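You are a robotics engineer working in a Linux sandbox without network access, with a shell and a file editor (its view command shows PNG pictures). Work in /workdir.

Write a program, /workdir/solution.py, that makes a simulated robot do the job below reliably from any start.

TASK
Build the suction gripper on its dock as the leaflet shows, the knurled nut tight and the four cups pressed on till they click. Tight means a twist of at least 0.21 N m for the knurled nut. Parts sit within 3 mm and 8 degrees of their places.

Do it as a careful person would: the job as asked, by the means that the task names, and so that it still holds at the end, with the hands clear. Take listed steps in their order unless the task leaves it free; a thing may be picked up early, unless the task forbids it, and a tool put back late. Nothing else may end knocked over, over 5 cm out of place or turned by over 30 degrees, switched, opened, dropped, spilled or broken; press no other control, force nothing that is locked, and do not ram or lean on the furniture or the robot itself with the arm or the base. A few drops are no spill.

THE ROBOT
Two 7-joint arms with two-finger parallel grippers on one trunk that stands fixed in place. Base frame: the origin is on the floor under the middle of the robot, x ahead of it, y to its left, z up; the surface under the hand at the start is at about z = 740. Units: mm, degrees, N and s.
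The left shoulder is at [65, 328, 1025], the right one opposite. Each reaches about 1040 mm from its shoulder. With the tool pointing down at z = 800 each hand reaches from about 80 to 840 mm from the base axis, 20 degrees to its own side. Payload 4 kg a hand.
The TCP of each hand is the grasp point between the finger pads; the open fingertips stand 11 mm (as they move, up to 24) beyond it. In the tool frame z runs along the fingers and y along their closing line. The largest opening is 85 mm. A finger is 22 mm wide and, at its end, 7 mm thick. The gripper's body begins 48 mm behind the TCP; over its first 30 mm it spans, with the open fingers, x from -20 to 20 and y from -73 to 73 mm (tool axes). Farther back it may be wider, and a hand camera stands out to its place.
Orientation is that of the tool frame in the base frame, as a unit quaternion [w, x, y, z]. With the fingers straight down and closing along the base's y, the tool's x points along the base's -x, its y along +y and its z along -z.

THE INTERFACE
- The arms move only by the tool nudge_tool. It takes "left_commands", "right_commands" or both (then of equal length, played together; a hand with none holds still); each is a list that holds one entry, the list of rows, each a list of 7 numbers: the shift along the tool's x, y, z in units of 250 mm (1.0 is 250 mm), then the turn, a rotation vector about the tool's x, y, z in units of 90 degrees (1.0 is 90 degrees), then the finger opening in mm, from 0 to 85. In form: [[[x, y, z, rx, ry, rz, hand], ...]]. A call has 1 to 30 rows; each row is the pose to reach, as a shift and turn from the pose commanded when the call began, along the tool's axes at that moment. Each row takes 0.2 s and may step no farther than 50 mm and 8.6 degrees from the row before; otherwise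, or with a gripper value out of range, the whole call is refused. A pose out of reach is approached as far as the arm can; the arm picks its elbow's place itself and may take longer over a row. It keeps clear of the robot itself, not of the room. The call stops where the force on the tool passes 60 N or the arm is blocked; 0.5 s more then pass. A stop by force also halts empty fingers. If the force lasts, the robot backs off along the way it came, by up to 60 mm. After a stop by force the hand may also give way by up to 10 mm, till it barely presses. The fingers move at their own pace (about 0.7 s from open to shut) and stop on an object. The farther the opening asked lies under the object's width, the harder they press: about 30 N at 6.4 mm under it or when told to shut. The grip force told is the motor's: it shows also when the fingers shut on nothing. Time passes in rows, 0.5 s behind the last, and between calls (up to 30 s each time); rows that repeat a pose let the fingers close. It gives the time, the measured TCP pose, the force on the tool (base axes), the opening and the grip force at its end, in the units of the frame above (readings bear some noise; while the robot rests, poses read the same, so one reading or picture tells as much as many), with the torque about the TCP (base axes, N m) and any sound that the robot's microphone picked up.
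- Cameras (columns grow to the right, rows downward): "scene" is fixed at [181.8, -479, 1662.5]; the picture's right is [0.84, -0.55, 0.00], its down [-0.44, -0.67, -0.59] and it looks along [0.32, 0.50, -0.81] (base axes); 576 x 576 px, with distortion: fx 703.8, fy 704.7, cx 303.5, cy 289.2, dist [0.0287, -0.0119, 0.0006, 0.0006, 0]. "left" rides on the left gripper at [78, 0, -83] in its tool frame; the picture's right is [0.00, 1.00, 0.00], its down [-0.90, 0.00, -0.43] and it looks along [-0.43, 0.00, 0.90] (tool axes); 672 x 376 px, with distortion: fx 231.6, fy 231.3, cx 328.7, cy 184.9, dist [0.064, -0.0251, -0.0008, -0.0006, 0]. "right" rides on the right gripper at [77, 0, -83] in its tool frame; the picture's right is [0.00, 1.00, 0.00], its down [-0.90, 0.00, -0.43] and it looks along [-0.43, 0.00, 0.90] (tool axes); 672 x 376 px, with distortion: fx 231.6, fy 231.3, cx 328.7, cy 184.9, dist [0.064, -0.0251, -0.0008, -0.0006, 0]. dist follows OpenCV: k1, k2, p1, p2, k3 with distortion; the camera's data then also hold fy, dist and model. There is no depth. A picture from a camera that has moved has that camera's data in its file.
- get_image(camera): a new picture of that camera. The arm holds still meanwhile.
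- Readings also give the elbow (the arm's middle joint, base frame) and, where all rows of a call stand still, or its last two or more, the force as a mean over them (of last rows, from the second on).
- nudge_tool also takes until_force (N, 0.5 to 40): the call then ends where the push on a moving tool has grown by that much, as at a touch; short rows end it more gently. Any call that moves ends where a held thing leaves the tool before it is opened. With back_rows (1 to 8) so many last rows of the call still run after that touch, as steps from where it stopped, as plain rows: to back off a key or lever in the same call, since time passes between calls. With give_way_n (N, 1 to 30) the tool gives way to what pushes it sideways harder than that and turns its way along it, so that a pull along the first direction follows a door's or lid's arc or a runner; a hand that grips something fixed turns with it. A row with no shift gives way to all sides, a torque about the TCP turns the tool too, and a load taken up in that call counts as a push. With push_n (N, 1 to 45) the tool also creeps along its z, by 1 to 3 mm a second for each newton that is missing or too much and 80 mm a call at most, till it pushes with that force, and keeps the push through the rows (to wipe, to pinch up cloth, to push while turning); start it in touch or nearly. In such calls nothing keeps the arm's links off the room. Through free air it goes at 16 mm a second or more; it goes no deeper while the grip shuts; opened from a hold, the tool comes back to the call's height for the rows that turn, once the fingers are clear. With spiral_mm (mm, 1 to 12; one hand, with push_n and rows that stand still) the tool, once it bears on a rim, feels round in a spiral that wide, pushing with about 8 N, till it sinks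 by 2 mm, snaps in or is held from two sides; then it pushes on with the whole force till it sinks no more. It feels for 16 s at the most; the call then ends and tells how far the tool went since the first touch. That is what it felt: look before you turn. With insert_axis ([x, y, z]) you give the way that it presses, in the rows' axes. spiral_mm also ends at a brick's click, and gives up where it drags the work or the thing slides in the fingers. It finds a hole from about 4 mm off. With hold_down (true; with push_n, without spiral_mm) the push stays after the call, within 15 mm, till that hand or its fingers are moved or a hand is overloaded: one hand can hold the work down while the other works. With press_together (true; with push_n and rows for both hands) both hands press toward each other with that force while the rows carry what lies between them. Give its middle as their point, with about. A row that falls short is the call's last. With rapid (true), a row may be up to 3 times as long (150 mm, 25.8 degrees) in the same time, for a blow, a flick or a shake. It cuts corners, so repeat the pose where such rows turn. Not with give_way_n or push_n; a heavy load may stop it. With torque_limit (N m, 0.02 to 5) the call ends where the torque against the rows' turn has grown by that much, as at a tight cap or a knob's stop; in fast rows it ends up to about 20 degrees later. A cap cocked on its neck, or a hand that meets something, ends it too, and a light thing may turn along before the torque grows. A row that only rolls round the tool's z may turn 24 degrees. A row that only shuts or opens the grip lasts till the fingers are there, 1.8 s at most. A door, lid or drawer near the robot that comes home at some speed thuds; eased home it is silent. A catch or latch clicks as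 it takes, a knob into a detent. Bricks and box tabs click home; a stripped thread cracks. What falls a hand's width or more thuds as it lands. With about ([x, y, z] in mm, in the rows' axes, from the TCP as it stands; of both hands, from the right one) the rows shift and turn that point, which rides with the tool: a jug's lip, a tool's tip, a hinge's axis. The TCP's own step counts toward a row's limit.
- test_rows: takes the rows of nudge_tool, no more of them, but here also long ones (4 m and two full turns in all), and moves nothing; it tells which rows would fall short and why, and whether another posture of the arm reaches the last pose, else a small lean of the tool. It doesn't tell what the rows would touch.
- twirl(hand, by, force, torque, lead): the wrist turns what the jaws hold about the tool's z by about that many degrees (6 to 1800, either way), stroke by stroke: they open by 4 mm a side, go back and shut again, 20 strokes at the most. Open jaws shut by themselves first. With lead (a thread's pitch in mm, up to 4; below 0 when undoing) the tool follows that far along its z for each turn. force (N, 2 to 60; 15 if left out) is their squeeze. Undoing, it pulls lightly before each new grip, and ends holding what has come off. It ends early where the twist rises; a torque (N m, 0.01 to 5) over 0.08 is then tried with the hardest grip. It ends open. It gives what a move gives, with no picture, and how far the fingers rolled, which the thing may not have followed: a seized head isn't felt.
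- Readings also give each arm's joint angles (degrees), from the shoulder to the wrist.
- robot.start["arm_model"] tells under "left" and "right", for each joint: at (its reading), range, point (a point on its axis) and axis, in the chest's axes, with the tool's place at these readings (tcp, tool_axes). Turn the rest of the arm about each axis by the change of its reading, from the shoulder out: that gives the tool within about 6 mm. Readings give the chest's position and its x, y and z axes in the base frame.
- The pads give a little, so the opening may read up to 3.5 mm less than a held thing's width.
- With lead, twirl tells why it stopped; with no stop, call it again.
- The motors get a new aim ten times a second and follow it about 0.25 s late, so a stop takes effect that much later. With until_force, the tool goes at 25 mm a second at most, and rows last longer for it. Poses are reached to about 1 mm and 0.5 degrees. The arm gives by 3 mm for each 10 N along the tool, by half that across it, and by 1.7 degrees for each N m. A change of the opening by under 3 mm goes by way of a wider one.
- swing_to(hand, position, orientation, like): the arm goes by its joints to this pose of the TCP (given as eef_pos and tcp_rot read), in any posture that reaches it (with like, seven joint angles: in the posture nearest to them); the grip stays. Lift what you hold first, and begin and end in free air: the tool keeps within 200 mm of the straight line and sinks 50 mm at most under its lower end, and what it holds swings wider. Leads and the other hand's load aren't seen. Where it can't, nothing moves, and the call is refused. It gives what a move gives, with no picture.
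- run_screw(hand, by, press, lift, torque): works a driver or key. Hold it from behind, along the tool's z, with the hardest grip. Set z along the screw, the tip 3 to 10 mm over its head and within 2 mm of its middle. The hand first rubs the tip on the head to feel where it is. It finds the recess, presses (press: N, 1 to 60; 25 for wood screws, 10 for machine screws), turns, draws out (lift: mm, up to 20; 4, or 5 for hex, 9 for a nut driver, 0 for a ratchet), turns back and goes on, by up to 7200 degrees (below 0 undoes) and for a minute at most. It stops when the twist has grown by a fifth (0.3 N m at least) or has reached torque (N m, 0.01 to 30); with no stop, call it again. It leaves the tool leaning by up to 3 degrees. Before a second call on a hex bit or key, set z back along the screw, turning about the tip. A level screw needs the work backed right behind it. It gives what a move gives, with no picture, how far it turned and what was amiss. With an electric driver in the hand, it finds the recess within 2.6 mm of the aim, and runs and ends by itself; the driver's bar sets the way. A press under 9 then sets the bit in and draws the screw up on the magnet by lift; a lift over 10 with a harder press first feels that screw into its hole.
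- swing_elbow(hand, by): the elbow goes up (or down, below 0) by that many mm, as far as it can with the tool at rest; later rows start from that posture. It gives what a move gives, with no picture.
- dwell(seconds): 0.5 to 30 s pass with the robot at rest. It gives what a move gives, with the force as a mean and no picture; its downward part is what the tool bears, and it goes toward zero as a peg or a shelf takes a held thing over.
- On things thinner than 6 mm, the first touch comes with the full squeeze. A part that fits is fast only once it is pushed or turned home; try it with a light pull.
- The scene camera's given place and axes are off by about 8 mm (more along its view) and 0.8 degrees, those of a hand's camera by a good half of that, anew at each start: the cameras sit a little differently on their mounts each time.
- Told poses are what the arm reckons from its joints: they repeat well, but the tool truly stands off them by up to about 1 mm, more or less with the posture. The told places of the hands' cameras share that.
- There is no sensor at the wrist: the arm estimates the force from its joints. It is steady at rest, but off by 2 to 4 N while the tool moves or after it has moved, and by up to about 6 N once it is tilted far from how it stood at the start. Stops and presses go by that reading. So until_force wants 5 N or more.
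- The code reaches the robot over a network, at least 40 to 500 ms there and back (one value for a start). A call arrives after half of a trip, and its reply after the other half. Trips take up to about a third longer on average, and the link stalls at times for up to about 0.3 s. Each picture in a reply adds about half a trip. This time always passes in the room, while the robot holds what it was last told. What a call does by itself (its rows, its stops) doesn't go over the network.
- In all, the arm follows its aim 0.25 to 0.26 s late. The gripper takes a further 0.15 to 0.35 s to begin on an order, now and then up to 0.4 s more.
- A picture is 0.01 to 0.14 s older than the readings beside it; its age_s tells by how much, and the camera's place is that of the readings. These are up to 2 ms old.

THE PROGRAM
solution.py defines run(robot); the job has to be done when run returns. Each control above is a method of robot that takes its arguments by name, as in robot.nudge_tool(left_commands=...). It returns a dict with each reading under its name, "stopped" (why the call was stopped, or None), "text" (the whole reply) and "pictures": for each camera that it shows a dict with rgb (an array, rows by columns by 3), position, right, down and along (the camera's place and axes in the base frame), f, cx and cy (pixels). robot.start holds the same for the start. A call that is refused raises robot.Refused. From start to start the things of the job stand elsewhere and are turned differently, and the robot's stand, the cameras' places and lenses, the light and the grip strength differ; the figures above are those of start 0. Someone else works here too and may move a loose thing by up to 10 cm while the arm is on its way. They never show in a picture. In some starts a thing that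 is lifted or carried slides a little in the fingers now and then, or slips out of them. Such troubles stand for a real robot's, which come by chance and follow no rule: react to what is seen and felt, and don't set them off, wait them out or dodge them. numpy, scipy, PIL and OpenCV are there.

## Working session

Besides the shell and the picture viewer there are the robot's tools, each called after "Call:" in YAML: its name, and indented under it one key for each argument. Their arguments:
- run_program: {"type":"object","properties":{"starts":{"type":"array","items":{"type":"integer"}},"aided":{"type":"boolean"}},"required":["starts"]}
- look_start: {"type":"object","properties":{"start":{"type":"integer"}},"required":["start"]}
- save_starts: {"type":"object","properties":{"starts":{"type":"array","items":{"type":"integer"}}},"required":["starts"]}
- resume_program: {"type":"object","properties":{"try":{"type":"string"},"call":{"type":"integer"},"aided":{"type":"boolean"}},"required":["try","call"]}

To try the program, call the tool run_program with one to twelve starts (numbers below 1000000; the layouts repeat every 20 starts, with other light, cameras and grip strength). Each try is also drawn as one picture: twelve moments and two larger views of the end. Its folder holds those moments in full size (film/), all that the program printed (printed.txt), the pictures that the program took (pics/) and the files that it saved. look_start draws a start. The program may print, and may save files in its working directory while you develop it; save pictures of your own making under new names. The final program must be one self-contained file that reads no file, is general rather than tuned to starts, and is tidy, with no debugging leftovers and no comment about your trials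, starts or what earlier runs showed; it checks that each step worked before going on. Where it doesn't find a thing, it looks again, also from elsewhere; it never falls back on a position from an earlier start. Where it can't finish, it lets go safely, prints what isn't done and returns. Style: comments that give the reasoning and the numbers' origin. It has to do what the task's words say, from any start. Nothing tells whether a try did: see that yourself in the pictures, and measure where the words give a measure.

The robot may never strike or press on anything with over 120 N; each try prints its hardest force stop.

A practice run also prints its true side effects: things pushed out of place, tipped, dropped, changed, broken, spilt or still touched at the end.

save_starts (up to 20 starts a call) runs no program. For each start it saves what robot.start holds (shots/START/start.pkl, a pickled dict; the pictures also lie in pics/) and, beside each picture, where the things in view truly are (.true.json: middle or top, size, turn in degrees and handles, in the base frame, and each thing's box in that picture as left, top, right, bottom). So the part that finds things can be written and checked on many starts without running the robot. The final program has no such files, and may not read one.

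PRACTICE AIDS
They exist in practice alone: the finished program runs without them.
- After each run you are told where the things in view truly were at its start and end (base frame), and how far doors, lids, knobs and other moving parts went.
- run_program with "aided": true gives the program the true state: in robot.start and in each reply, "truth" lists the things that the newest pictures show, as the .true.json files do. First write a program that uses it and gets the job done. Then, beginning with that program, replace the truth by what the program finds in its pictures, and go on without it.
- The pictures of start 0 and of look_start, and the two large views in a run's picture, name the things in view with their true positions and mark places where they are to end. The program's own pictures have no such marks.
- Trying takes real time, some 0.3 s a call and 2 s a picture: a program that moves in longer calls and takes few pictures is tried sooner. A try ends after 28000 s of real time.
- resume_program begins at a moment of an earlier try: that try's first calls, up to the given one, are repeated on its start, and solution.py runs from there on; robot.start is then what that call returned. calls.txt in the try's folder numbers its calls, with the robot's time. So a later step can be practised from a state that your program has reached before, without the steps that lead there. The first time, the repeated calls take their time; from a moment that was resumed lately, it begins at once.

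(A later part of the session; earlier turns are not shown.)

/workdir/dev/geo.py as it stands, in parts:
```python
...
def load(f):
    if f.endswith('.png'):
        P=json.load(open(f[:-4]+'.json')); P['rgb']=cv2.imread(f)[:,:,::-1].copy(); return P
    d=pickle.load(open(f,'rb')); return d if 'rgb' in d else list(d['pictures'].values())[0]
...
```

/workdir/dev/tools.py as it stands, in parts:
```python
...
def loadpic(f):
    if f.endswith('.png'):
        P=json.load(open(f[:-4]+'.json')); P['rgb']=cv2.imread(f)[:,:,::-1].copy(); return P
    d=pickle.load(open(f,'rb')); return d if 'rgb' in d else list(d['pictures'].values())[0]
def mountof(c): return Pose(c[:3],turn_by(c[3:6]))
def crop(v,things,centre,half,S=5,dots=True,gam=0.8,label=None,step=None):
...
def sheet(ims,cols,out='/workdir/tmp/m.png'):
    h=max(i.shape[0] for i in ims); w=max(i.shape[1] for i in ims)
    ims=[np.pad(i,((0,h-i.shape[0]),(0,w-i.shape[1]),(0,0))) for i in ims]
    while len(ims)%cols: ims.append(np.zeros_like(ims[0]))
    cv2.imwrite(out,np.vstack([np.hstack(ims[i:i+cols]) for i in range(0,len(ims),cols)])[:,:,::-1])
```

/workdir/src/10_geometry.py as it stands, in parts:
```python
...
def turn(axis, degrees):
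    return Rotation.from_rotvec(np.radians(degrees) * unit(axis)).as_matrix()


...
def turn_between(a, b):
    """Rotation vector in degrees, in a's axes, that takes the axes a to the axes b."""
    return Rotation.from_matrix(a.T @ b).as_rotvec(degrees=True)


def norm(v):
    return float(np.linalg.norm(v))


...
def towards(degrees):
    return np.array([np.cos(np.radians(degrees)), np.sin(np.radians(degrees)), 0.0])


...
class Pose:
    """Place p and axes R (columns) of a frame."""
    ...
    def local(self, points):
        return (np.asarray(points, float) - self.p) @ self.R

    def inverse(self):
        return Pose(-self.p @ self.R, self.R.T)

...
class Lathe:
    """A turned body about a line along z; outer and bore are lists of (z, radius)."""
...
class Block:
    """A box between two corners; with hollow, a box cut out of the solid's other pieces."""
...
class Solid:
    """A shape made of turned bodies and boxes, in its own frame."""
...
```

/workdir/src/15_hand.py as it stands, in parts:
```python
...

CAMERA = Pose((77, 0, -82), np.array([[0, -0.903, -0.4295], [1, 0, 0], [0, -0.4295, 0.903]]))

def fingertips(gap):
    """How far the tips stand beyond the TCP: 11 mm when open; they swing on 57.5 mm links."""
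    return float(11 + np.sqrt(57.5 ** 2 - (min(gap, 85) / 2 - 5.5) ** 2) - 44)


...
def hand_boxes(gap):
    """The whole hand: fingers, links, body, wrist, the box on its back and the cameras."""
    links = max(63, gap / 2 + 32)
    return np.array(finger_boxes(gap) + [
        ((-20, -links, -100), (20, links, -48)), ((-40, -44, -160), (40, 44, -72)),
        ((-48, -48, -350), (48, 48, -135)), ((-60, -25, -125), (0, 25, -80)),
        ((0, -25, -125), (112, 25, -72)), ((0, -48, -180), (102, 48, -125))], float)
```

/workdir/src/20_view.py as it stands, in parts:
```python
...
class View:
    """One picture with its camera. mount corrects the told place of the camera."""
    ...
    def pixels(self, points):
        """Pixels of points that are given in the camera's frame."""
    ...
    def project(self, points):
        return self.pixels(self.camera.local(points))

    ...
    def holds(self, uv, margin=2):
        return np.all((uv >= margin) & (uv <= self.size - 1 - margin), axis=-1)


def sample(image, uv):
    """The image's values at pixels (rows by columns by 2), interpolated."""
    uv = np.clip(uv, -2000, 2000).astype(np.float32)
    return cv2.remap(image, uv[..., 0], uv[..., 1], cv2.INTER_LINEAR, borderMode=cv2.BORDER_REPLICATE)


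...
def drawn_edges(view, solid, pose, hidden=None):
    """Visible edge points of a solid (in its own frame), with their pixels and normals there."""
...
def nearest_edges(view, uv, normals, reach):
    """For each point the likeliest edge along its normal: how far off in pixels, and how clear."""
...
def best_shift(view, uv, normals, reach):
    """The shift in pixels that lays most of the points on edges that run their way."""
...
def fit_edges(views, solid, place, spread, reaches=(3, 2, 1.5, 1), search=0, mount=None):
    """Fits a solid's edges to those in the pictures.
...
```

View /workdir/tmp/m.png

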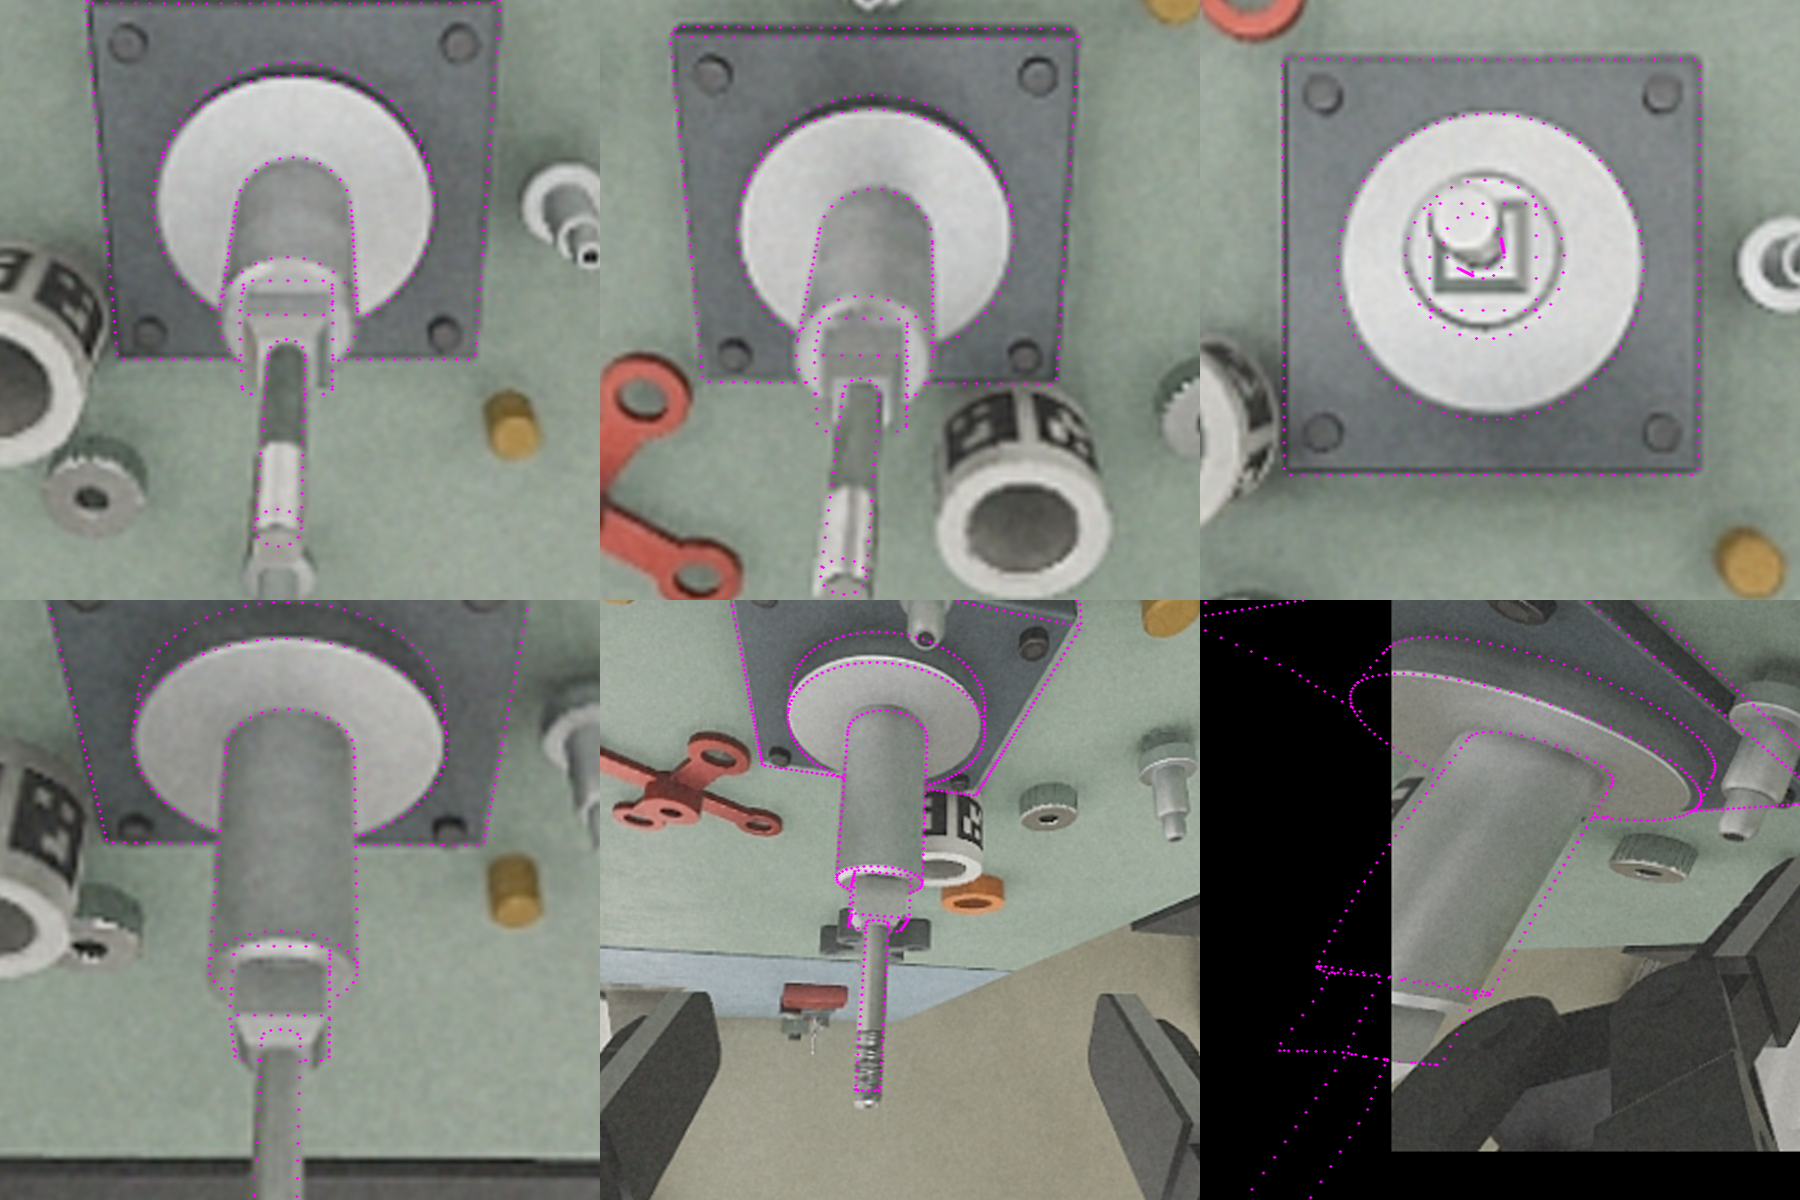

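```bash
cd /workdir; cat > dev/dims.py <<'E'
exec(open('/workdir/dev/tools.py').read())
def escore(views,solid,pose,sig=0.7):
    s=n=0
    for v in views:
        p,uv,nr=drawn_edges(v,solid,pose)
        if len(p)<5: continue
        off,cl=nearest_edges(v,uv,nr,2); w=1/norm(v.eye-pose.p)
        s+=w*np.sum(cl*np.exp(-0.5*(off/sig)**2)); n+=w*len(p)
    return s/n
def tune(views,mk,d,pose,steps=(0.8,0.4,0.2),fixed=()):
    d=dict(d)
    for st in steps:
        sol=mk(**d); pl=lambda x,pose=pose:Pose(pose.p+x[:3],turn(Z,x[3])@pose.R)
        x,s=fit_edges(views,sol,pl,[3,3,1,3]); pose=pl(x); best=escore(views,sol,pose)
        for k in d:
            if k in fixed: continue
            for sg in (1,-1):
                moved=False
                for _ in range(4):
                    e=dict(d); e[k]=round(e[k]+sg*st,2); sc=escore(views,mk(**e),pose)
                    if sc>best: best,d,moved=sc,e,True
                    else: break
                if moved: break
    print(d,pose.p,round(pose.yaw,2),round(best,3)); return mk(**d),pose
E
cat > tmp/a.py <<'E'
exec(open('dev/dims.py').read())
R='runs/005_start0/'
M=mountof(np.array([2.75,1.35,2.36,-0.64,0.06,-0.99]))
V={n:View(loadpic(R+n+'.pkl'),M) for n in ['c%d'%i for i in range(9)]+'dock1 cup stem nut ring man1 man2 ret1'.split()}
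ims=[]
def do(names,mk,d,p,yaw=0,half=40,fixed=(),show=2):
    vs=[V[n] for n in names.split()]
    sol,pose=tune(vs,mk,d,Pose(p,turn(Z,yaw)),fixed=fixed)
    for v in vs[:show]:
        c=pose(sol.middle); h=half*231/v.camera.local(c)[2]; ims.append(crop(v,[(sol,pose)],c,int(h),S=190/int(h)))
do('stem nut ring ret1 cup dock1',lambda rf,z1,z2,r0,rb,z3,rt,z4,rh:Solid(Lathe([(0,r0),(z1,r0),(z1,rf),(z2,rf),(z2,rb),(z3,rb),(z3,rt),(z4,rt),(50,rt-1)],[(0,rh),(50,rh)])),dict(rf=12,z1=9,z2=15,r0=8,rb=7,z3=38,rt=4.5,z4=47,rh=2.5),(354,157,739.5),show=3,half=35)
do('nut stem ring',lambda r,rh,h:Solid(Lathe([(0,r),(h,r)],[(0,rh),(h,rh)])),dict(r=15.3,rh=4.5,h=14),(384,216,739.5),half=25)
do('ring man1 nut c0 c3',lambda r,rh,h,c:Solid(Lathe([(0,r),(h,r)],[(0,rh),(h-c,rh),(h,rh+c)])),dict(r=27,rh=16.5,h=19,c=1),(380,368,739.5))
do('nut ring c0 c1 c3 c5',lambda r,rh,h,c:Solid(Lathe([(0,r),(h,r)],[(0,rh),(h-c,rh),(h,rh+c)])),dict(r=25,rh=16.5,h=46,c=1),(444,233,739.5),show=1,half=50)
def man(R,rp,rh,rc,zc,h,ha,w,rhub,q,zb):
    return Solid(Lathe([(0,rhub),(h,rhub)]),Block((-R+rh+2,-w,0),(R-rh-2,w,ha)),Block((-w,-R+rh+2,0),(w,R-rh-2,ha)),*[Lathe([(0,rp),(h,rp)],[(zb,rh),(zc,rh),(h,rc)],R*towards(a)) for a in (0,90,180,270)],Block((-q,-q,-1),(q,q,h+1),True))
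do('man1 man2 c0 c2',man,dict(R=52,rp=15,rh=9,rc=11.5,zc=29,h=32,ha=31,w=9,rhub=21,q=10,zb=6),(446,526,739.5),-58,85)
def ret(R,re,rh,t,w,rhub,rc,h):
    return Solid(Lathe([(0,rhub),(h,rhub)],[(0,rc),(h,rc)]),Block((rc+2,-w,0),(R-rh-2,w,t)),Block((-R+rh+2,-w,0),(-rc-2,w,t)),Block((-w,rc+2,0),(w,R-rh-2,t)),Block((-w,-R+rh+2,0),(w,-rc-2,t)),*[Lathe([(0,re),(t,re)],[(0,rh),(t,rh)],R*towards(a)) for a in (0,90,180,270)])
do('ret1 c0 c1 c4 c5 dock1',ret,dict(R=52,re=14,rh=8.5,t=4,w=7,rhub=13,rc=5,h=18),(592,257,739.5),-36,80)
do('cup c0 c8 c3 c6',lambda r0,z0,r1,z1,r2,z2,r3,z3,r4,z4,rh,zh:Solid(Lathe([(0,r0),(z0,r0),(z1,r1),(z2,r2),(z3,r3),(z4,r4),(35.5,20.5)],[(0,rh),(zh,rh),(35.5,20)])),dict(r0=10,z0=12,r1=16,z1=16,r2=12,z2=20,r3=17,z3=24,r4=13,z4=28,rh=4,zh=28),(378,-112,739.5),half=35,show=2)
do('dock1 c8 cup c0',lambda w,h,rf,hf,rc,hc,c,q,hq,rr,hr:Solid(Block((-w,-w,0),(w,w,h)),Lathe([(h,rf),(hf,rf),(hf,rc),(hc-c,rc),(hc,rc-c)]),Block((-q,-q,hc),(q,q,hq)),Lathe([(hq,rr),(hr,rr)])),dict(w=55,h=10,rf=38.5,hf=22,rc=16,hc=87,c=2,q=9.7,hq=100,rr=4,hr=161),(486.8,150.5,739),0.8,110,show=1)
sheet(ims,5)
E
time python3 tmp/a.py
```

```text
{'rf': 12.4, 'z1': 6.2, 'z2': 14.2, 'r0': 5.6, 'rb': 7.2, 'z3': 38.2, 'rt': 4.7, 'z4': 46.6, 'rh': 0.5} [354.53 156.99 738.99] -0.01 0.3
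{'r': 15.3, 'rh': 5.3, 'h': 14.2} [386.8  214.93 738.86] -0.0 0.435
{'r': 27, 'rh': 16.9, 'h': 19, 'c': 1} [381.56 368.8  739.17] 0.0 0.219
{'r': 25.2, 'rh': 16.9, 'h': 45.2, 'c': 0.0} [442.63 233.38 739.05] -0.03 0.288
{'R': 51.0, 'rp': 14.6, 'rh': 10.2, 'rc': 11.9, 'zc': 28.2, 'h': 32.2, 'ha': 30.2, 'w': 9.8, 'rhub': 22.4, 'q': 10, 'zb': 6.4} [446.71 527.22 739.11] -57.27 0.255
{'R': 52.8, 're': 14.8, 'rh': 8.3, 't': 3.2, 'w': 8.0, 'rhub': 14.0, 'rc': 5.4, 'h': 15.8} [592.26 258.63 739.46] -34.83 0.526
{'r0': 9.0, 'z0': 12.6, 'r1': 17.6, 'z1': 16, 'r2': 8.8, 'z2': 20.8, 'r3': 17.8, 'z3': 24, 'r4': 11.8, 'z4': 28, 'rh': 5.6, 'zh': 28} [ 377.83 -117.08  737.37] -0.0 0.465
{'w': 55, 'h': 10.2, 'rf': 38.1, 'hf': 22.6, 'rc': 16.2, 'hc': 86.4, 'c': 2.2, 'q': 9.3, 'hq': 100.4, 'rr': 4.8, 'hr': 163.0} [487.01 150.61 738.42] 1.05 0.43
real	0m37.562s
user	0m36.964s
sys	0m0.764s
```

View /workdir/tmp/m.png

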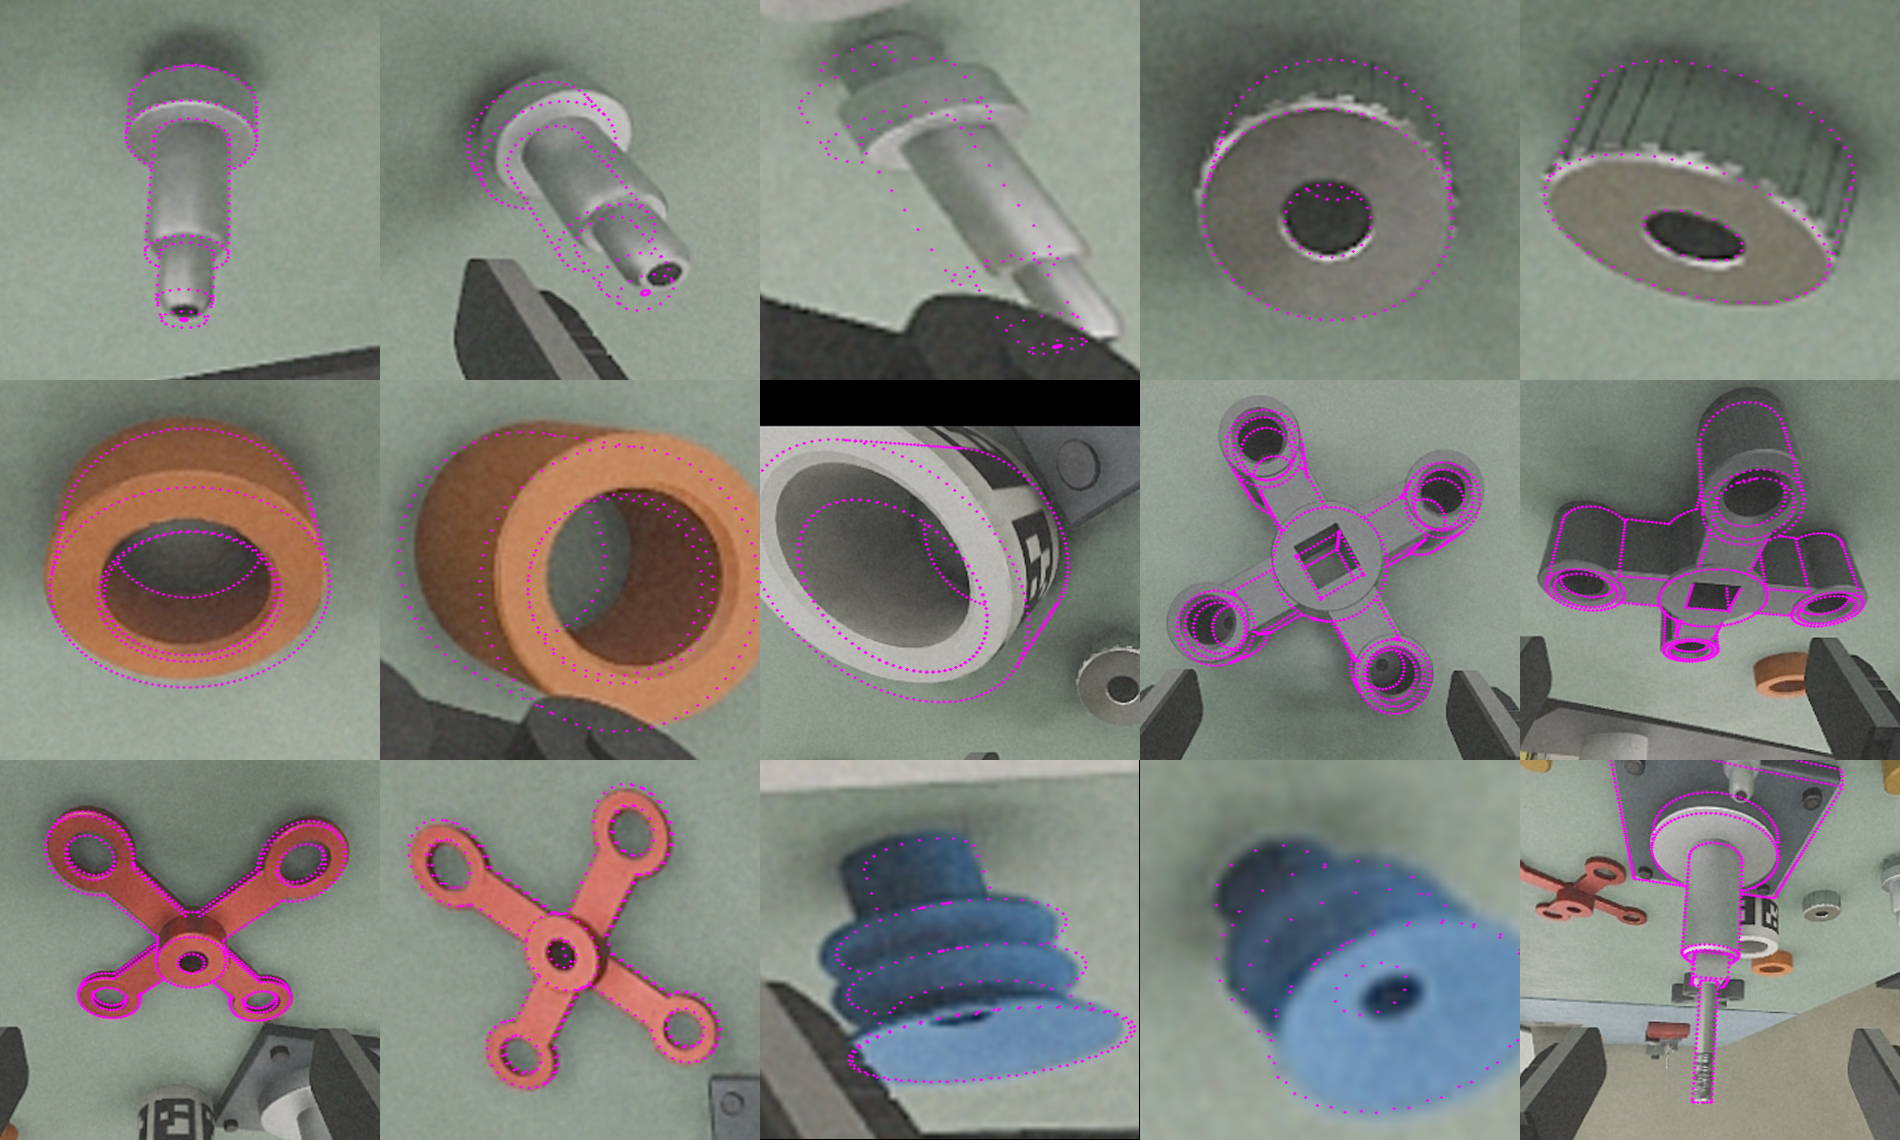

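```bash
cd /workdir; cat > src/25_parts.py <<'E'
# ---------------------------------------------------------------- the parts, measured in close pictures (mm)

TABLE = 740.0
PORT_CIRCLE = 52.0
PORTS = [PORT_CIRCLE * towards(a) for a in (0, 90, 180, 270)]


def arms(half_width, inner, outer, height):
    return [Block((inner, -half_width, 0), (outer, half_width, height)),
            Block((-outer, -half_width, 0), (-inner, half_width, height)),
            Block((-half_width, inner, 0), (half_width, outer, height)),
            Block((-half_width, -outer, 0), (half_width, -inner, height))]


DOCK = Solid(Block((-55, -55, 0), (55, 55, 10)), Lathe([(10, 38), (22, 38), (22, 16), (85, 16), (87, 14)]),
             Block((-9.5, -9.5, 87), (9.5, 9.5, 100)), Lathe([(100, 4.5), (162, 4.5)]))
BOARD = Solid(Block((-135, -85, 0), (135, 85, 14)))
SHAPES = {
    "sleeve": Solid(Lathe([(0, 25), (46, 25)], [(0, 17), (46, 17)])),
    "ring": Solid(Lathe([(0, 27), (19, 27)], [(0, 17), (19, 17)])),
    "manifold": Solid(Lathe([(0, 22), (32, 22)]), *arms(10, 15, 41, 30),
                      *[Lathe([(0, 15.5), (32, 15.5)], [(6, 9), (29, 9), (32, 12)], at) for at in PORTS],
                      Block((-10, -10, -1), (10, 10, 33), hollow=True)),
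    "filter": Solid(Lathe([(0, 8), (18, 8)])),
    "stem": Solid(Lathe([(0, 8), (6, 8), (6, 12), (14, 12), (14, 7), (38, 7), (38, 4.6), (47, 4.6), (50, 3)],
                        [(0, 2.2), (50, 2.2)])),
    "retainer": Solid(Lathe([(0, 14), (18, 14)], [(0, 5.3), (18, 5.3)]), *arms(8, 10, 42, 4),
                      *[Lathe([(0, 14.5), (4, 14.5)], [(0, 8.3), (4, 8.3)], at) for at in PORTS]),
    "nut": Solid(Lathe([(0, 15.3), (15, 15.3)], [(0, 5), (15, 5)])),
    "cup": Solid(Lathe([(0, 10), (12, 10), (16, 17), (20, 12), (24, 17), (28, 12), (35.5, 20.5)],
                       [(0, 4), (28, 4), (35.5, 20)])),
}
E
cat >> dev/dims.py <<'E'
def joint(views,objs,m0=np.zeros(6),reaches=(4,3,2,1.5,1,1),intr=False,search=0,verbose=True):
    """objs: list of [solid,pose]; common dz"""
    n=len(objs); x=np.r_[m0,np.zeros(4),np.zeros(3*n)]
    spread=np.r_[5,5,5,1,1,1,3,(np.array([.02,3,3]) if intr else np.full(3,1e-5)),np.tile([10,10,5],n)]
    base=[(v.focal.copy(),v.centre.copy()) for v in views]
    def setv(x):
        for v,(f,c) in zip(views,base): v.camera=v.told*mountof(x); v.focal=f*(1+x[7]); v.centre=c+x[8:10]
    pl=lambda x,k:Pose(objs[k][1].p+[x[10+3*k],x[11+3*k],x[6]],turn(Z,x[12+3*k])@objs[k][1].R)
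    for it,reach in enumerate(((search,) if search else ())+tuple(reaches)):
        setv(x); marks=[]
        for v in views:
            for k,(sol,_) in enumerate(objs):
                c=v.camera.local(pl(x,k)(sol.middle))
                if c[2]<30 or not v.holds(v.pixels(c),-60): continue
                p,uv,nr=drawn_edges(v,sol,pl(x,k))
                if len(p)<10: continue
                if search and it==0: off,cl=nr@best_shift(v,uv,nr,reach),np.ones(len(p))
                else: off,cl=nearest_edges(v,uv,nr,reach)
                marks.append((v,k,p,uv+off[:,None]*nr,nr,cl))
        cl=np.concatenate([m[5] for m in marks])
        def mis(x):
            setv(x); P=[pl(x,k) for k in range(n)]
            return np.concatenate([np.sum((v.project(P[k](p))-g)*nr,1) for v,k,p,g,nr,_ in marks])
        m=mis(x); J=np.stack([mis(x+s)-m for s in np.diag(spread/100)],1)*100/spread
        for _ in range(6):
            m=mis(x); w=cl/(1+(m/(0.35*reach))**2)
            x=x-np.linalg.solve((J.T*w)@J+np.diag(1/spread**2),(J.T*w)@m+x/spread**2)
    m=mis(x)
    if verbose: print('mount',x[:6],'dz',x[6].round(2),'intr',x[7:10]*[100,1,1],'sup',np.mean(cl*(abs(m)<.8)).round(3),'med',np.median(abs(m[cl>.6])).round(3))
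    return x,[pl(x,k) for k in range(n)]
AB={'marker sleeve':'sleeve','bumper ring':'ring','manifold':'manifold','stem retainer':'retainer','bronze filter':'filter','cup stem':'stem','knurled nut':'nut','suction cup':'cup'}
E
cat > tmp/a.py <<'E'
exec(open('dev/dims.py').read())
R='runs/005_start0/'
V={n:View(loadpic(R+n+'.pkl')) for n in ['c%d'%i for i in range(9)]+'dock1 cup stem nut ring man1 man2 ret1'.split()}
T=json.load(open('shots/0/pics/000_scene.true.json'))['things']
objs=[[DOCK,Pose((487,150.5,740))]]+[[SHAPES[AB[t['name']]],Pose((*t['centre'][:2],740),turn(Z,t['yaw']))] for t in T]
x,P=joint(list(V.values()),objs,np.array([2.75,1.35,2.36,-0.64,0.06,0]),search=6)
print(x[10:].reshape(-1,3).T)
x,P2=joint(list(V.values()),[[o[0],p] for o,p in zip(objs,P)],x[:6],intr=True,reaches=(2,1.5,1,1))
pickle.dump([(p.p,p.R) for p in P],open('tmp/P.pkl','wb'))
E
time python3 tmp/a.py
```

```text
mount [ 4.55  6.12  4.45  0.09 -0.24 -0.25] dz 0.08 intr [-0. -0. -0.] sup 0.541 med 0.43
[[-0.36  0.25  0.03  0.33 -0.38 -0.02 -0.86 -0.7   5.75  0.05 -0.39 -0.06 -0.73 -0.29 -0.14 -0.76  1.12]
 [-0.46 -0.42 -0.33  0.47 -0.2   0.22 -1.2  -0.37 -4.57  0.08  0.17  0.01  0.19 -0.96  0.13 -1.02 -2.27]
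 [-0.28  0.17 -0.14  0.03  0.29  0.02  0.07  0.01 -0.    0.01  0.05  0.01  0.03  0.05 -0.16 -0.1  -0.  ]]
mount [ 4.4   6.45  4.6   0.16 -0.27 -0.28] dz -0.13 intr [-0.   -0.25 -0.  ] sup 0.545 med 0.434
real	0m27.304s
user	0m29.914s
sys	0m0.438s
```

```bash
cd /workdir; cat > tmp/a.py <<'E'
exec(open('dev/dims.py').read())
R='runs/005_start0/'
M=mountof(np.array([4.55,6.12,4.45,0.09,-0.24,-0.25]))
V={n:View(loadpic(R+n+'.pkl'),M) for n in ['c%d'%i for i in range(9)]+'dock1 cup stem nut ring man1 man2 ret1'.split()}
ims=[]
def do(names,mk,d,p,yaw=0,half=40,fixed=(),show=2):
    vs=[V[n] for n in names.split()]
    sol,pose=tune(vs,mk,d,Pose(p,turn(Z,yaw)),fixed=fixed,steps=(0.5,0.3,0.15))
    for v in vs[:show]:
        c=pose(sol.middle); h=half*231/v.camera.local(c)[2]; ims.append(crop(v,[(sol,pose)],c,int(h),S=190/int(h)))
do('stem ring nut ret1 cup dock1',lambda rf,z1,z2,r0,rb,z3,rt,z4,rh,r5,z5:Solid(Lathe([(0,r0),(z1,r0),(z1,rf),(z2,rf),(z2,rb),(z3,rb),(z3,rt),(z4,rt),(z5,r5)],[(0,rh),(z5,rh)])),dict(rf=12,z1=7,z2=14,r0=8,rb=7,z3=38,rt=4.6,z4=47,rh=2.3,r5=3,z5=50),(354,157,740),show=3,half=35)
do('nut stem ring',lambda r,rh,h:Solid(Lathe([(0,r),(h,r)],[(0,rh),(h,rh)])),dict(r=15.3,rh=5,h=14.5),(384,216,740),half=25)
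do('ring man1 nut c0 c3',lambda r,rh,h,c:Solid(Lathe([(0,r),(h,r)],[(0,rh),(h-c,rh),(h,rh+c)])),dict(r=27,rh=16.5,h=19,c=1.5),(380,368,740))
do('nut ring c0 c1 c3 c5',lambda r,rh,h,c:Solid(Lathe([(0,r),(h,r)],[(0,rh),(h-c,rh),(h,rh+c)])),dict(r=25,rh=16.5,h=46,c=1),(444,233,740),show=1,half=50)
def man(R,rp,rh,rc,zc,h,ha,w,rhub,q,zb):
    return Solid(Lathe([(0,rhub),(h,rhub)]),*arms(w,15,41,ha),*[Lathe([(0,rp),(h,rp)],[(zb,rh),(zc,rh),(h,rc)],R*towards(a)) for a in (0,90,180,270)],Block((-q,-q,-1),(q,q,h+1),True))
do('man1 man2',man,dict(R=52,rp=15.5,rh=9,rc=12,zc=29,h=32,ha=30,w=10,rhub=22,q=10,zb=6),(446,526,740),-58,85)
def ret(R,re,rh,t,w,rhub,rc,h):
    return Solid(Lathe([(0,rhub),(h,rhub)],[(0,rc),(h,rc)]),*arms(w,10,42,t),*[Lathe([(0,re),(t,re)],[(0,rh),(t,rh)],R*towards(a)) for a in (0,90,180,270)])
do('ret1 dock1 c0 c1 c4 c5',ret,dict(R=52,re=14.5,rh=8.5,t=4,w=8,rhub=14,rc=5.3,h=18),(592,257,740),-36,80)
do('cup ret1 c0 c8 c3 c6',lambda r0,z0,r1,z1,r2,z2,r3,z3,r4,z4,rh,zh:Solid(Lathe([(0,r0),(z0,r0),(z1,r1),(z2,r2),(z3,r3),(z4,r4),(35.5,20.5)],[(0,rh),(zh,rh),(35.5,20)])),dict(r0=10,z0=12,r1=17,z1=16,r2=12,z2=20,r3=17,z3=24,r4=12,z4=28,rh=4,zh=30),(378,-112,740),half=35,show=1)
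do('dock1 c8 cup c0',lambda w,h,rf,hf,rc,hc,c,q,hq,rr,hr:Solid(Block((-w,-w,0),(w,w,h)),Lathe([(h,rf),(hf,rf),(hf,rc),(hc-c,rc),(hc,rc-c)]),Block((-q,-q,hc),(q,q,hq)),Lathe([(hq,rr),(hr,rr)])),dict(w=55,h=10,rf=38,hf=22,rc=16,hc=87,c=2,q=9.5,hq=100,rr=4.5,hr=161),(486.6,150,740),-0.3,110,show=1)
ims.append(crop(V['dock1'],[],(486.6,150,860),62,S=190/62))
sheet(ims,5)
E
time python3 tmp/a.py
```

```text
{'rf': 11.1, 'z1': 7.6, 'z2': 15.55, 'r0': 7.7, 'rb': 7, 'z3': 38, 'rt': 4.45, 'z4': 48.25, 'rh': 2.3, 'r5': 2.2, 'z5': 50} [353.94 155.95 740.64] 0.0 0.508
{'r': 15.65, 'rh': 5.35, 'h': 14.5} [383.99 214.71 739.73] 0.0 0.508
{'r': 27.15, 'rh': 16.8, 'h': 18.55, 'c': 1.05} [379.91 367.81 739.18] -0.03 0.607
{'r': 25, 'rh': 16.35, 'h': 46, 'c': 0.5} [444.41 232.47 739.26] 0.16 0.576
{'R': 52, 'rp': 15.05, 'rh': 8.7, 'rc': 10.5, 'zc': 30.15, 'h': 32.3, 'ha': 31.4, 'w': 10.5, 'rhub': 20.85, 'q': 9.7, 'zb': 4.0} [446.48 526.65 740.2 ] -58.13 0.54
{'R': 52.5, 're': 14.5, 'rh': 8.35, 't': 4.95, 'w': 7.85, 'rhub': 14.15, 'rc': 5.8, 'h': 17.15} [591.5  256.47 740.1 ] -35.77 0.733
{'r0': 10.65, 'z0': 14.0, 'r1': 18.15, 'z1': 17.0, 'r2': 8.95, 'z2': 21.5, 'r3': 18.3, 'z3': 24.8, 'r4': 10.7, 'z4': 28.15, 'rh': 4.2, 'zh': 30.5} [ 377.19 -112.58  740.28] -0.03 0.677
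{'w': 54.5, 'h': 9.65, 'rf': 38, 'hf': 21.7, 'rc': 16, 'hc': 88.35, 'c': 2.3, 'q': 9.0, 'hq': 99.85, 'rr': 4.65, 'hr': 160.5} [486.03 150.32 739.13] -0.07 0.539
real	0m44.801s
user	0m44.008s
sys	0m0.842s
```

View /workdir/tmp/m.png

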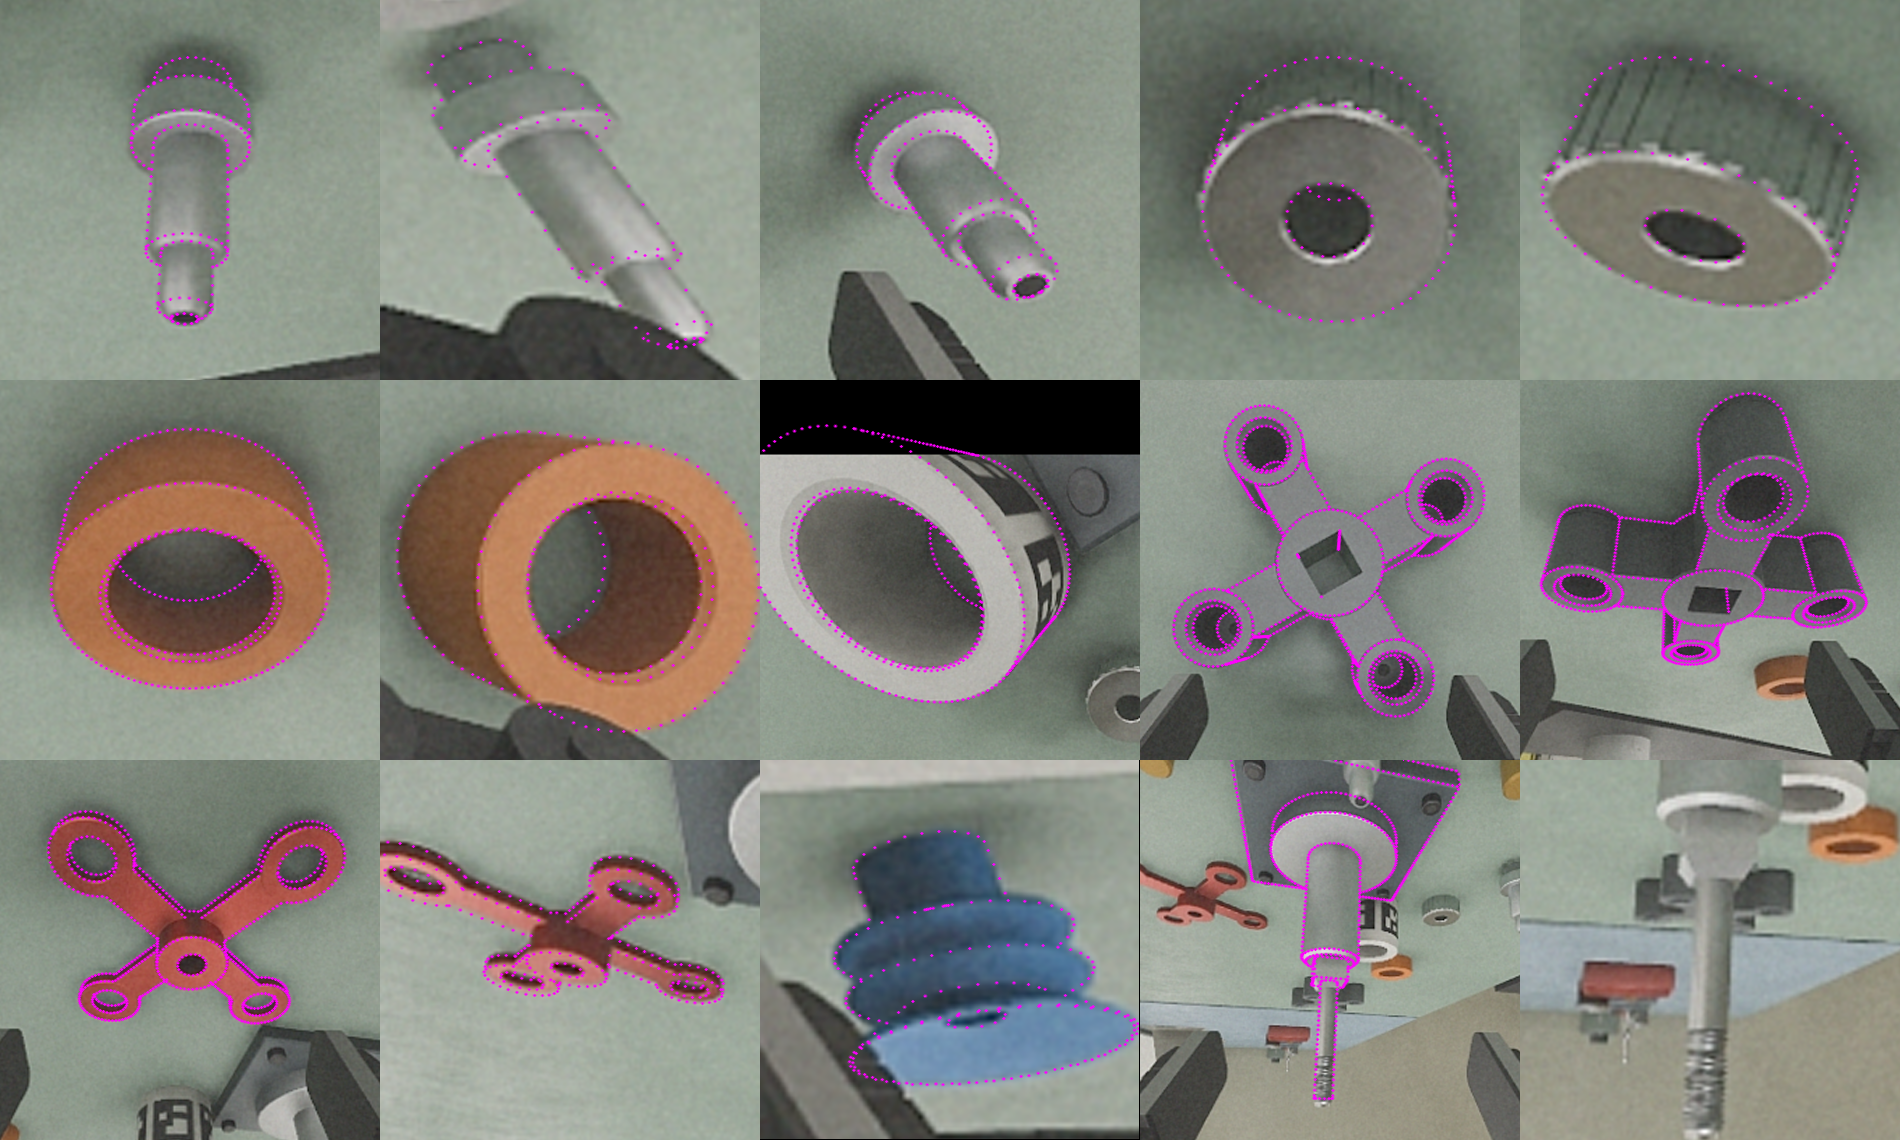

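```bash
cd /workdir; cat > tmp/a.py <<'E'
exec(open('dev/dims.py').read())
R='runs/005_start0/'
for n in ['c%d'%i for i in range(9)]+'g85 g60 g0 dock1 cup stem nut ring man1 man2 ret1 grip0 grip1'.split():
    P=loadpic(R+n+'.pkl'); v=View(P); q=P['q']; Rt=Rotation.from_quat([*q[1:],q[0]]).as_matrix()
    T=v.told*Pose((77,0,-82.3),CAMERA.R).inverse()
    print(n,P['tcp'],'base',T.p-P['tcp'],'tool',Rt.T@(T.p-P['tcp']),'rot',turn_between(Rt,T.R),P['age_s'])
E
python3 tmp/a.py
```

```text
c0 [542.3 148.2 975.5] base [-0.77  0.35 -0.22] tool [-0.77 -0.35  0.21] rot [-0.03 -0.1  -0.02] 0.026
c1 [478.7  83.5 974.5] base [-1.19 -0.22 -0.32] tool [0.22 1.19 0.32] rot [-0.02 -0.05  0.11] 0.047
c2 [419.  125.8 975. ] base [-1.48  0.07 -0.27] tool [1.37 0.57 0.26] rot [ 0.05 -0.04  0.01] 0.029
c3 [478.9 164.1 953.8] base [-1.15  0.32 -0.13] tool [-0.35  1.15  0.01] rot [-0.02  0.02  0.14] 0.045
c4 [446.4 147.7 952. ] base [-0.62  0.01 -0.25] tool [-0.67 -0.01 -0.03] rot [-0.07 -0.08 -0.09] 0.053
c5 [479.4 211.3 974.6] base [-1.32  1.14 -0.15] tool [ 1.15 -1.32  0.15] rot [ 0.02 -0.1   0.02] 0.048
c6 [488.9 134.6 954. ] base [-1.01  0.34 -0.24] tool [ 0.77 -0.56  0.54] rot [-0.05 -0.06  0.13] 0.031
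c7 [478.7 272.2 908.8] base [-0.39  1.58 -0.09] tool [ 1.47 -0.39 -0.59] rot [ 0.25 -0.1  -0.  ] 0.044
c8 [604.5 147.3 908.3] base [-0.23  0.1  -0.57] tool [ 0.04 -0.1   0.62] rot [ 0.07 -0.02 -0.11] 0.039
g85 [300.3 300.  999.9] base [-0.65  0.44 -0.24] tool [-0.65 -0.44  0.24] rot [-0.1  -0.08  0.01] 0.041
g60 [ 300.3  300.  1000. ] base [-0.64  0.53 -0.25] tool [-0.64 -0.53  0.25] rot [ 0.02 -0.07  0.12] 0.043
g0 [ 300.4  299.9 1000. ] base [-0.74  0.53 -0.25] tool [-0.74 -0.53  0.25] rot [ 0.02 -0.08  0.12] 0.053
dock1 [488.3  83.  889.4] base [-1.01 -0.22 -0.85] tool [0.63 1.05 0.54] rot [0.05 0.08 0.19] 0.028
cup [482.8  -0.3 809.4] base [-0.92  0.9  -1.4 ] tool [-0.14 -0.75  1.74] rot [-0.07 -0.04 -0.  ] 0.022
stem [355.1 151.6 803.3] base [-0.21  0.63  0.26] tool [-0.55 -0.46  0.04] rot [0.03 0.03 0.12] 0.042
nut [366.2 220.3 786.3] base [-0.34  0.05 -0.37] tool [-0.27  0.11  0.41] rot [-0.08  0.01  0.02] 0.041
ring [369.4 366.7 792.1] base [-0.81  1.11 -0.64] tool [-0.12 -1.35  0.68] rot [-0.06  0.1   0.1 ] 0.033
man1 [393.  525.5 795.8] base [-1.02  0.46 -0.01] tool [-0.9  -0.5  -0.44] rot [-0.08 -0.12  0.01] 0.04
man2 [450.  547.9 813.6] base [-0.6   0.65 -0.16] tool [ 0.06 -0.89  0.11] rot [0.05 0.03 0.03] 0.034
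ret1 [599.6 267.2 814.4] base [-0.78  1.06 -0.74] tool [-0.28 -1.22  0.85] rot [ 0.07 -0.08  0.05] 0.028
grip0 [ 450.3  -48.3 1114.5] base [-1.22  0.93 -1.06] tool [ 1.35 -1.22 -0.38] rot [ 0.01 -0.05  0.  ] 0.043
grip1 [ 450.3  -48.3 1114.5] base [-1.21  0.92 -1.17] tool [ 1.45 -1.22 -0.33] rot [ 0.01 -0.04 -0.  ] 0.04
```

```bash
cd /workdir; sed -i 's/CAMERA = Pose((77, 0, -82),/CAMERA = Pose((77, 0, -82.2),/' src/15_hand.py; cat > tmp/a.py <<'E'
exec(open('dev/dims.py').read())
R='runs/005_start0/'
M=mountof(np.array([4.55,6.12,4.45,0.09,-0.24,-0.25]))
ims=[]
for n,y,half in [('man1',-50,62),('man1',50,62),('g20',0,62)]:
    P=loadpic(R+n+'.pkl'); v=View(P,M); T=v.told*CAMERA.inverse(); g=P['gap']; h=g/2; e=fingertips(g); print(g)
    sol=Solid(Block((-11,h,e-37.5),(11,h+7.5,e)),Block((-11,-h-7.5,e-37.5),(11,-h,e)))
    ims.append(crop(v,[(sol,T)],T((0,y,e-18)),half,S=5,gam=0.55))
sheet(ims,3)
E
python3 tmp/a.py
```

```text
84.8
84.8
20.3
```

View /workdir/tmp/m.png

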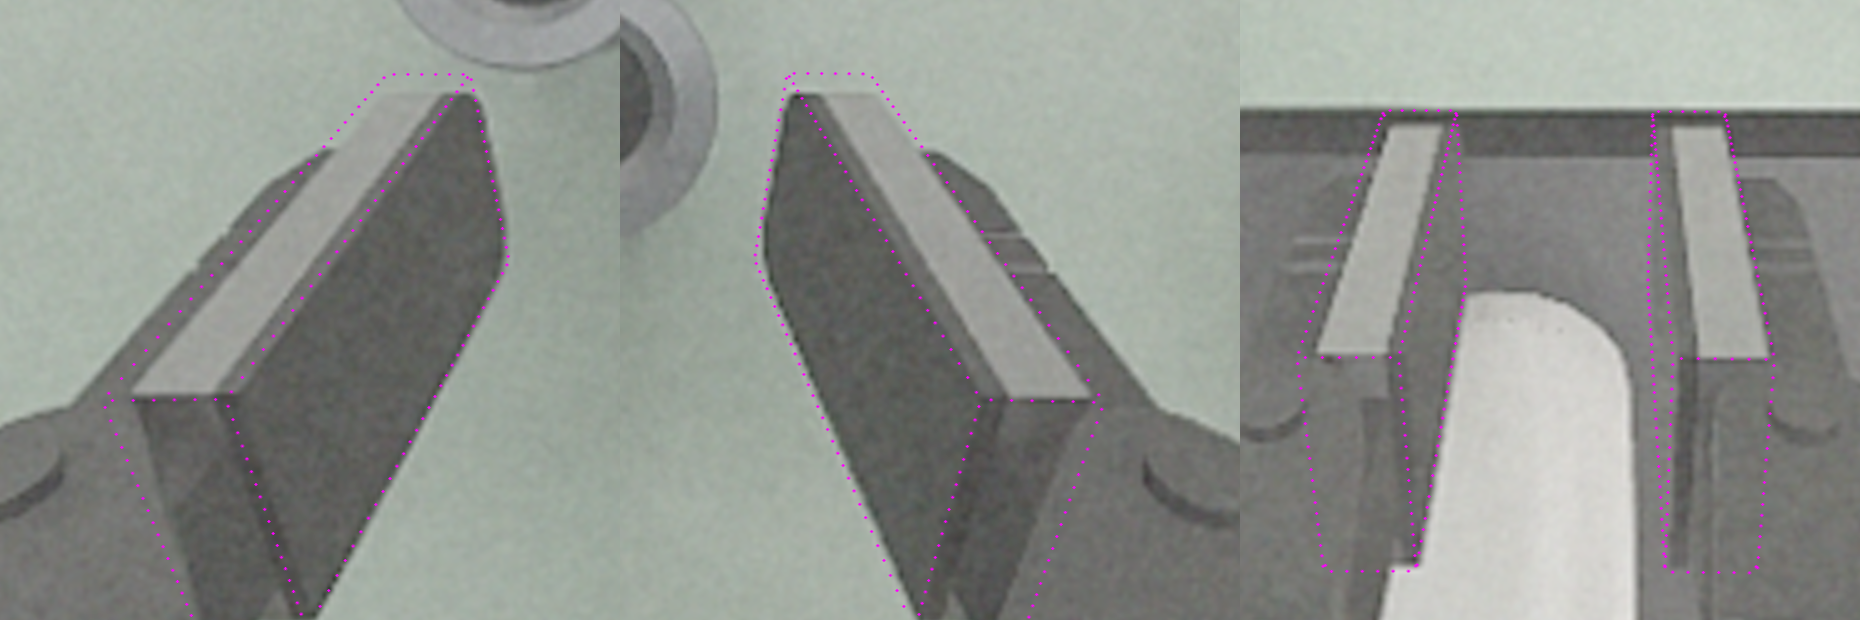

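```bash
cd /workdir; cat > tmp/a.py <<'E'
exec(open('dev/dims.py').read())
R='runs/005_start0/'
M=mountof(np.array([4.55,6.12,4.45,0.09,-0.24,-0.25]))
ims=[]
for n,yaw,gap,plane in [('grip0',180,85,0),('grip1',90,85,1),('grip2',90,20,1)]:
    P=loadpic(R+n+'.pkl'); v=View(P,M); T=Pose((450,-200,1000),turn(Z,yaw)@np.diag([-1,1,-1.]))
    S=2.6; a,z=np.meshgrid(np.arange(-120,130,1/S),np.arange(-190,35,1/S))
    L=np.stack([a*(plane==0),a*(plane==1),z],-1)
    im=sample(v.rgb,v.project(T(L))); im=(255*(im/255.)**0.55).astype(np.uint8)
    for lo,hi in hand_boxes(gap):
        cv2.rectangle(im,(int((lo[plane]+120)*S),int((lo[2]+190)*S)),(int((hi[plane]+120)*S),int((hi[2]+190)*S)),(255,0,255),1)
    ims.append(im); print(T.local(v.eye))
sheet(ims,3)
E
python3 tmp/a.py
```

```text
[   4.12 -255.45  -85.04]
[-255.45   -4.12  -84.94]
[-255.45   -4.13  -84.94]
```

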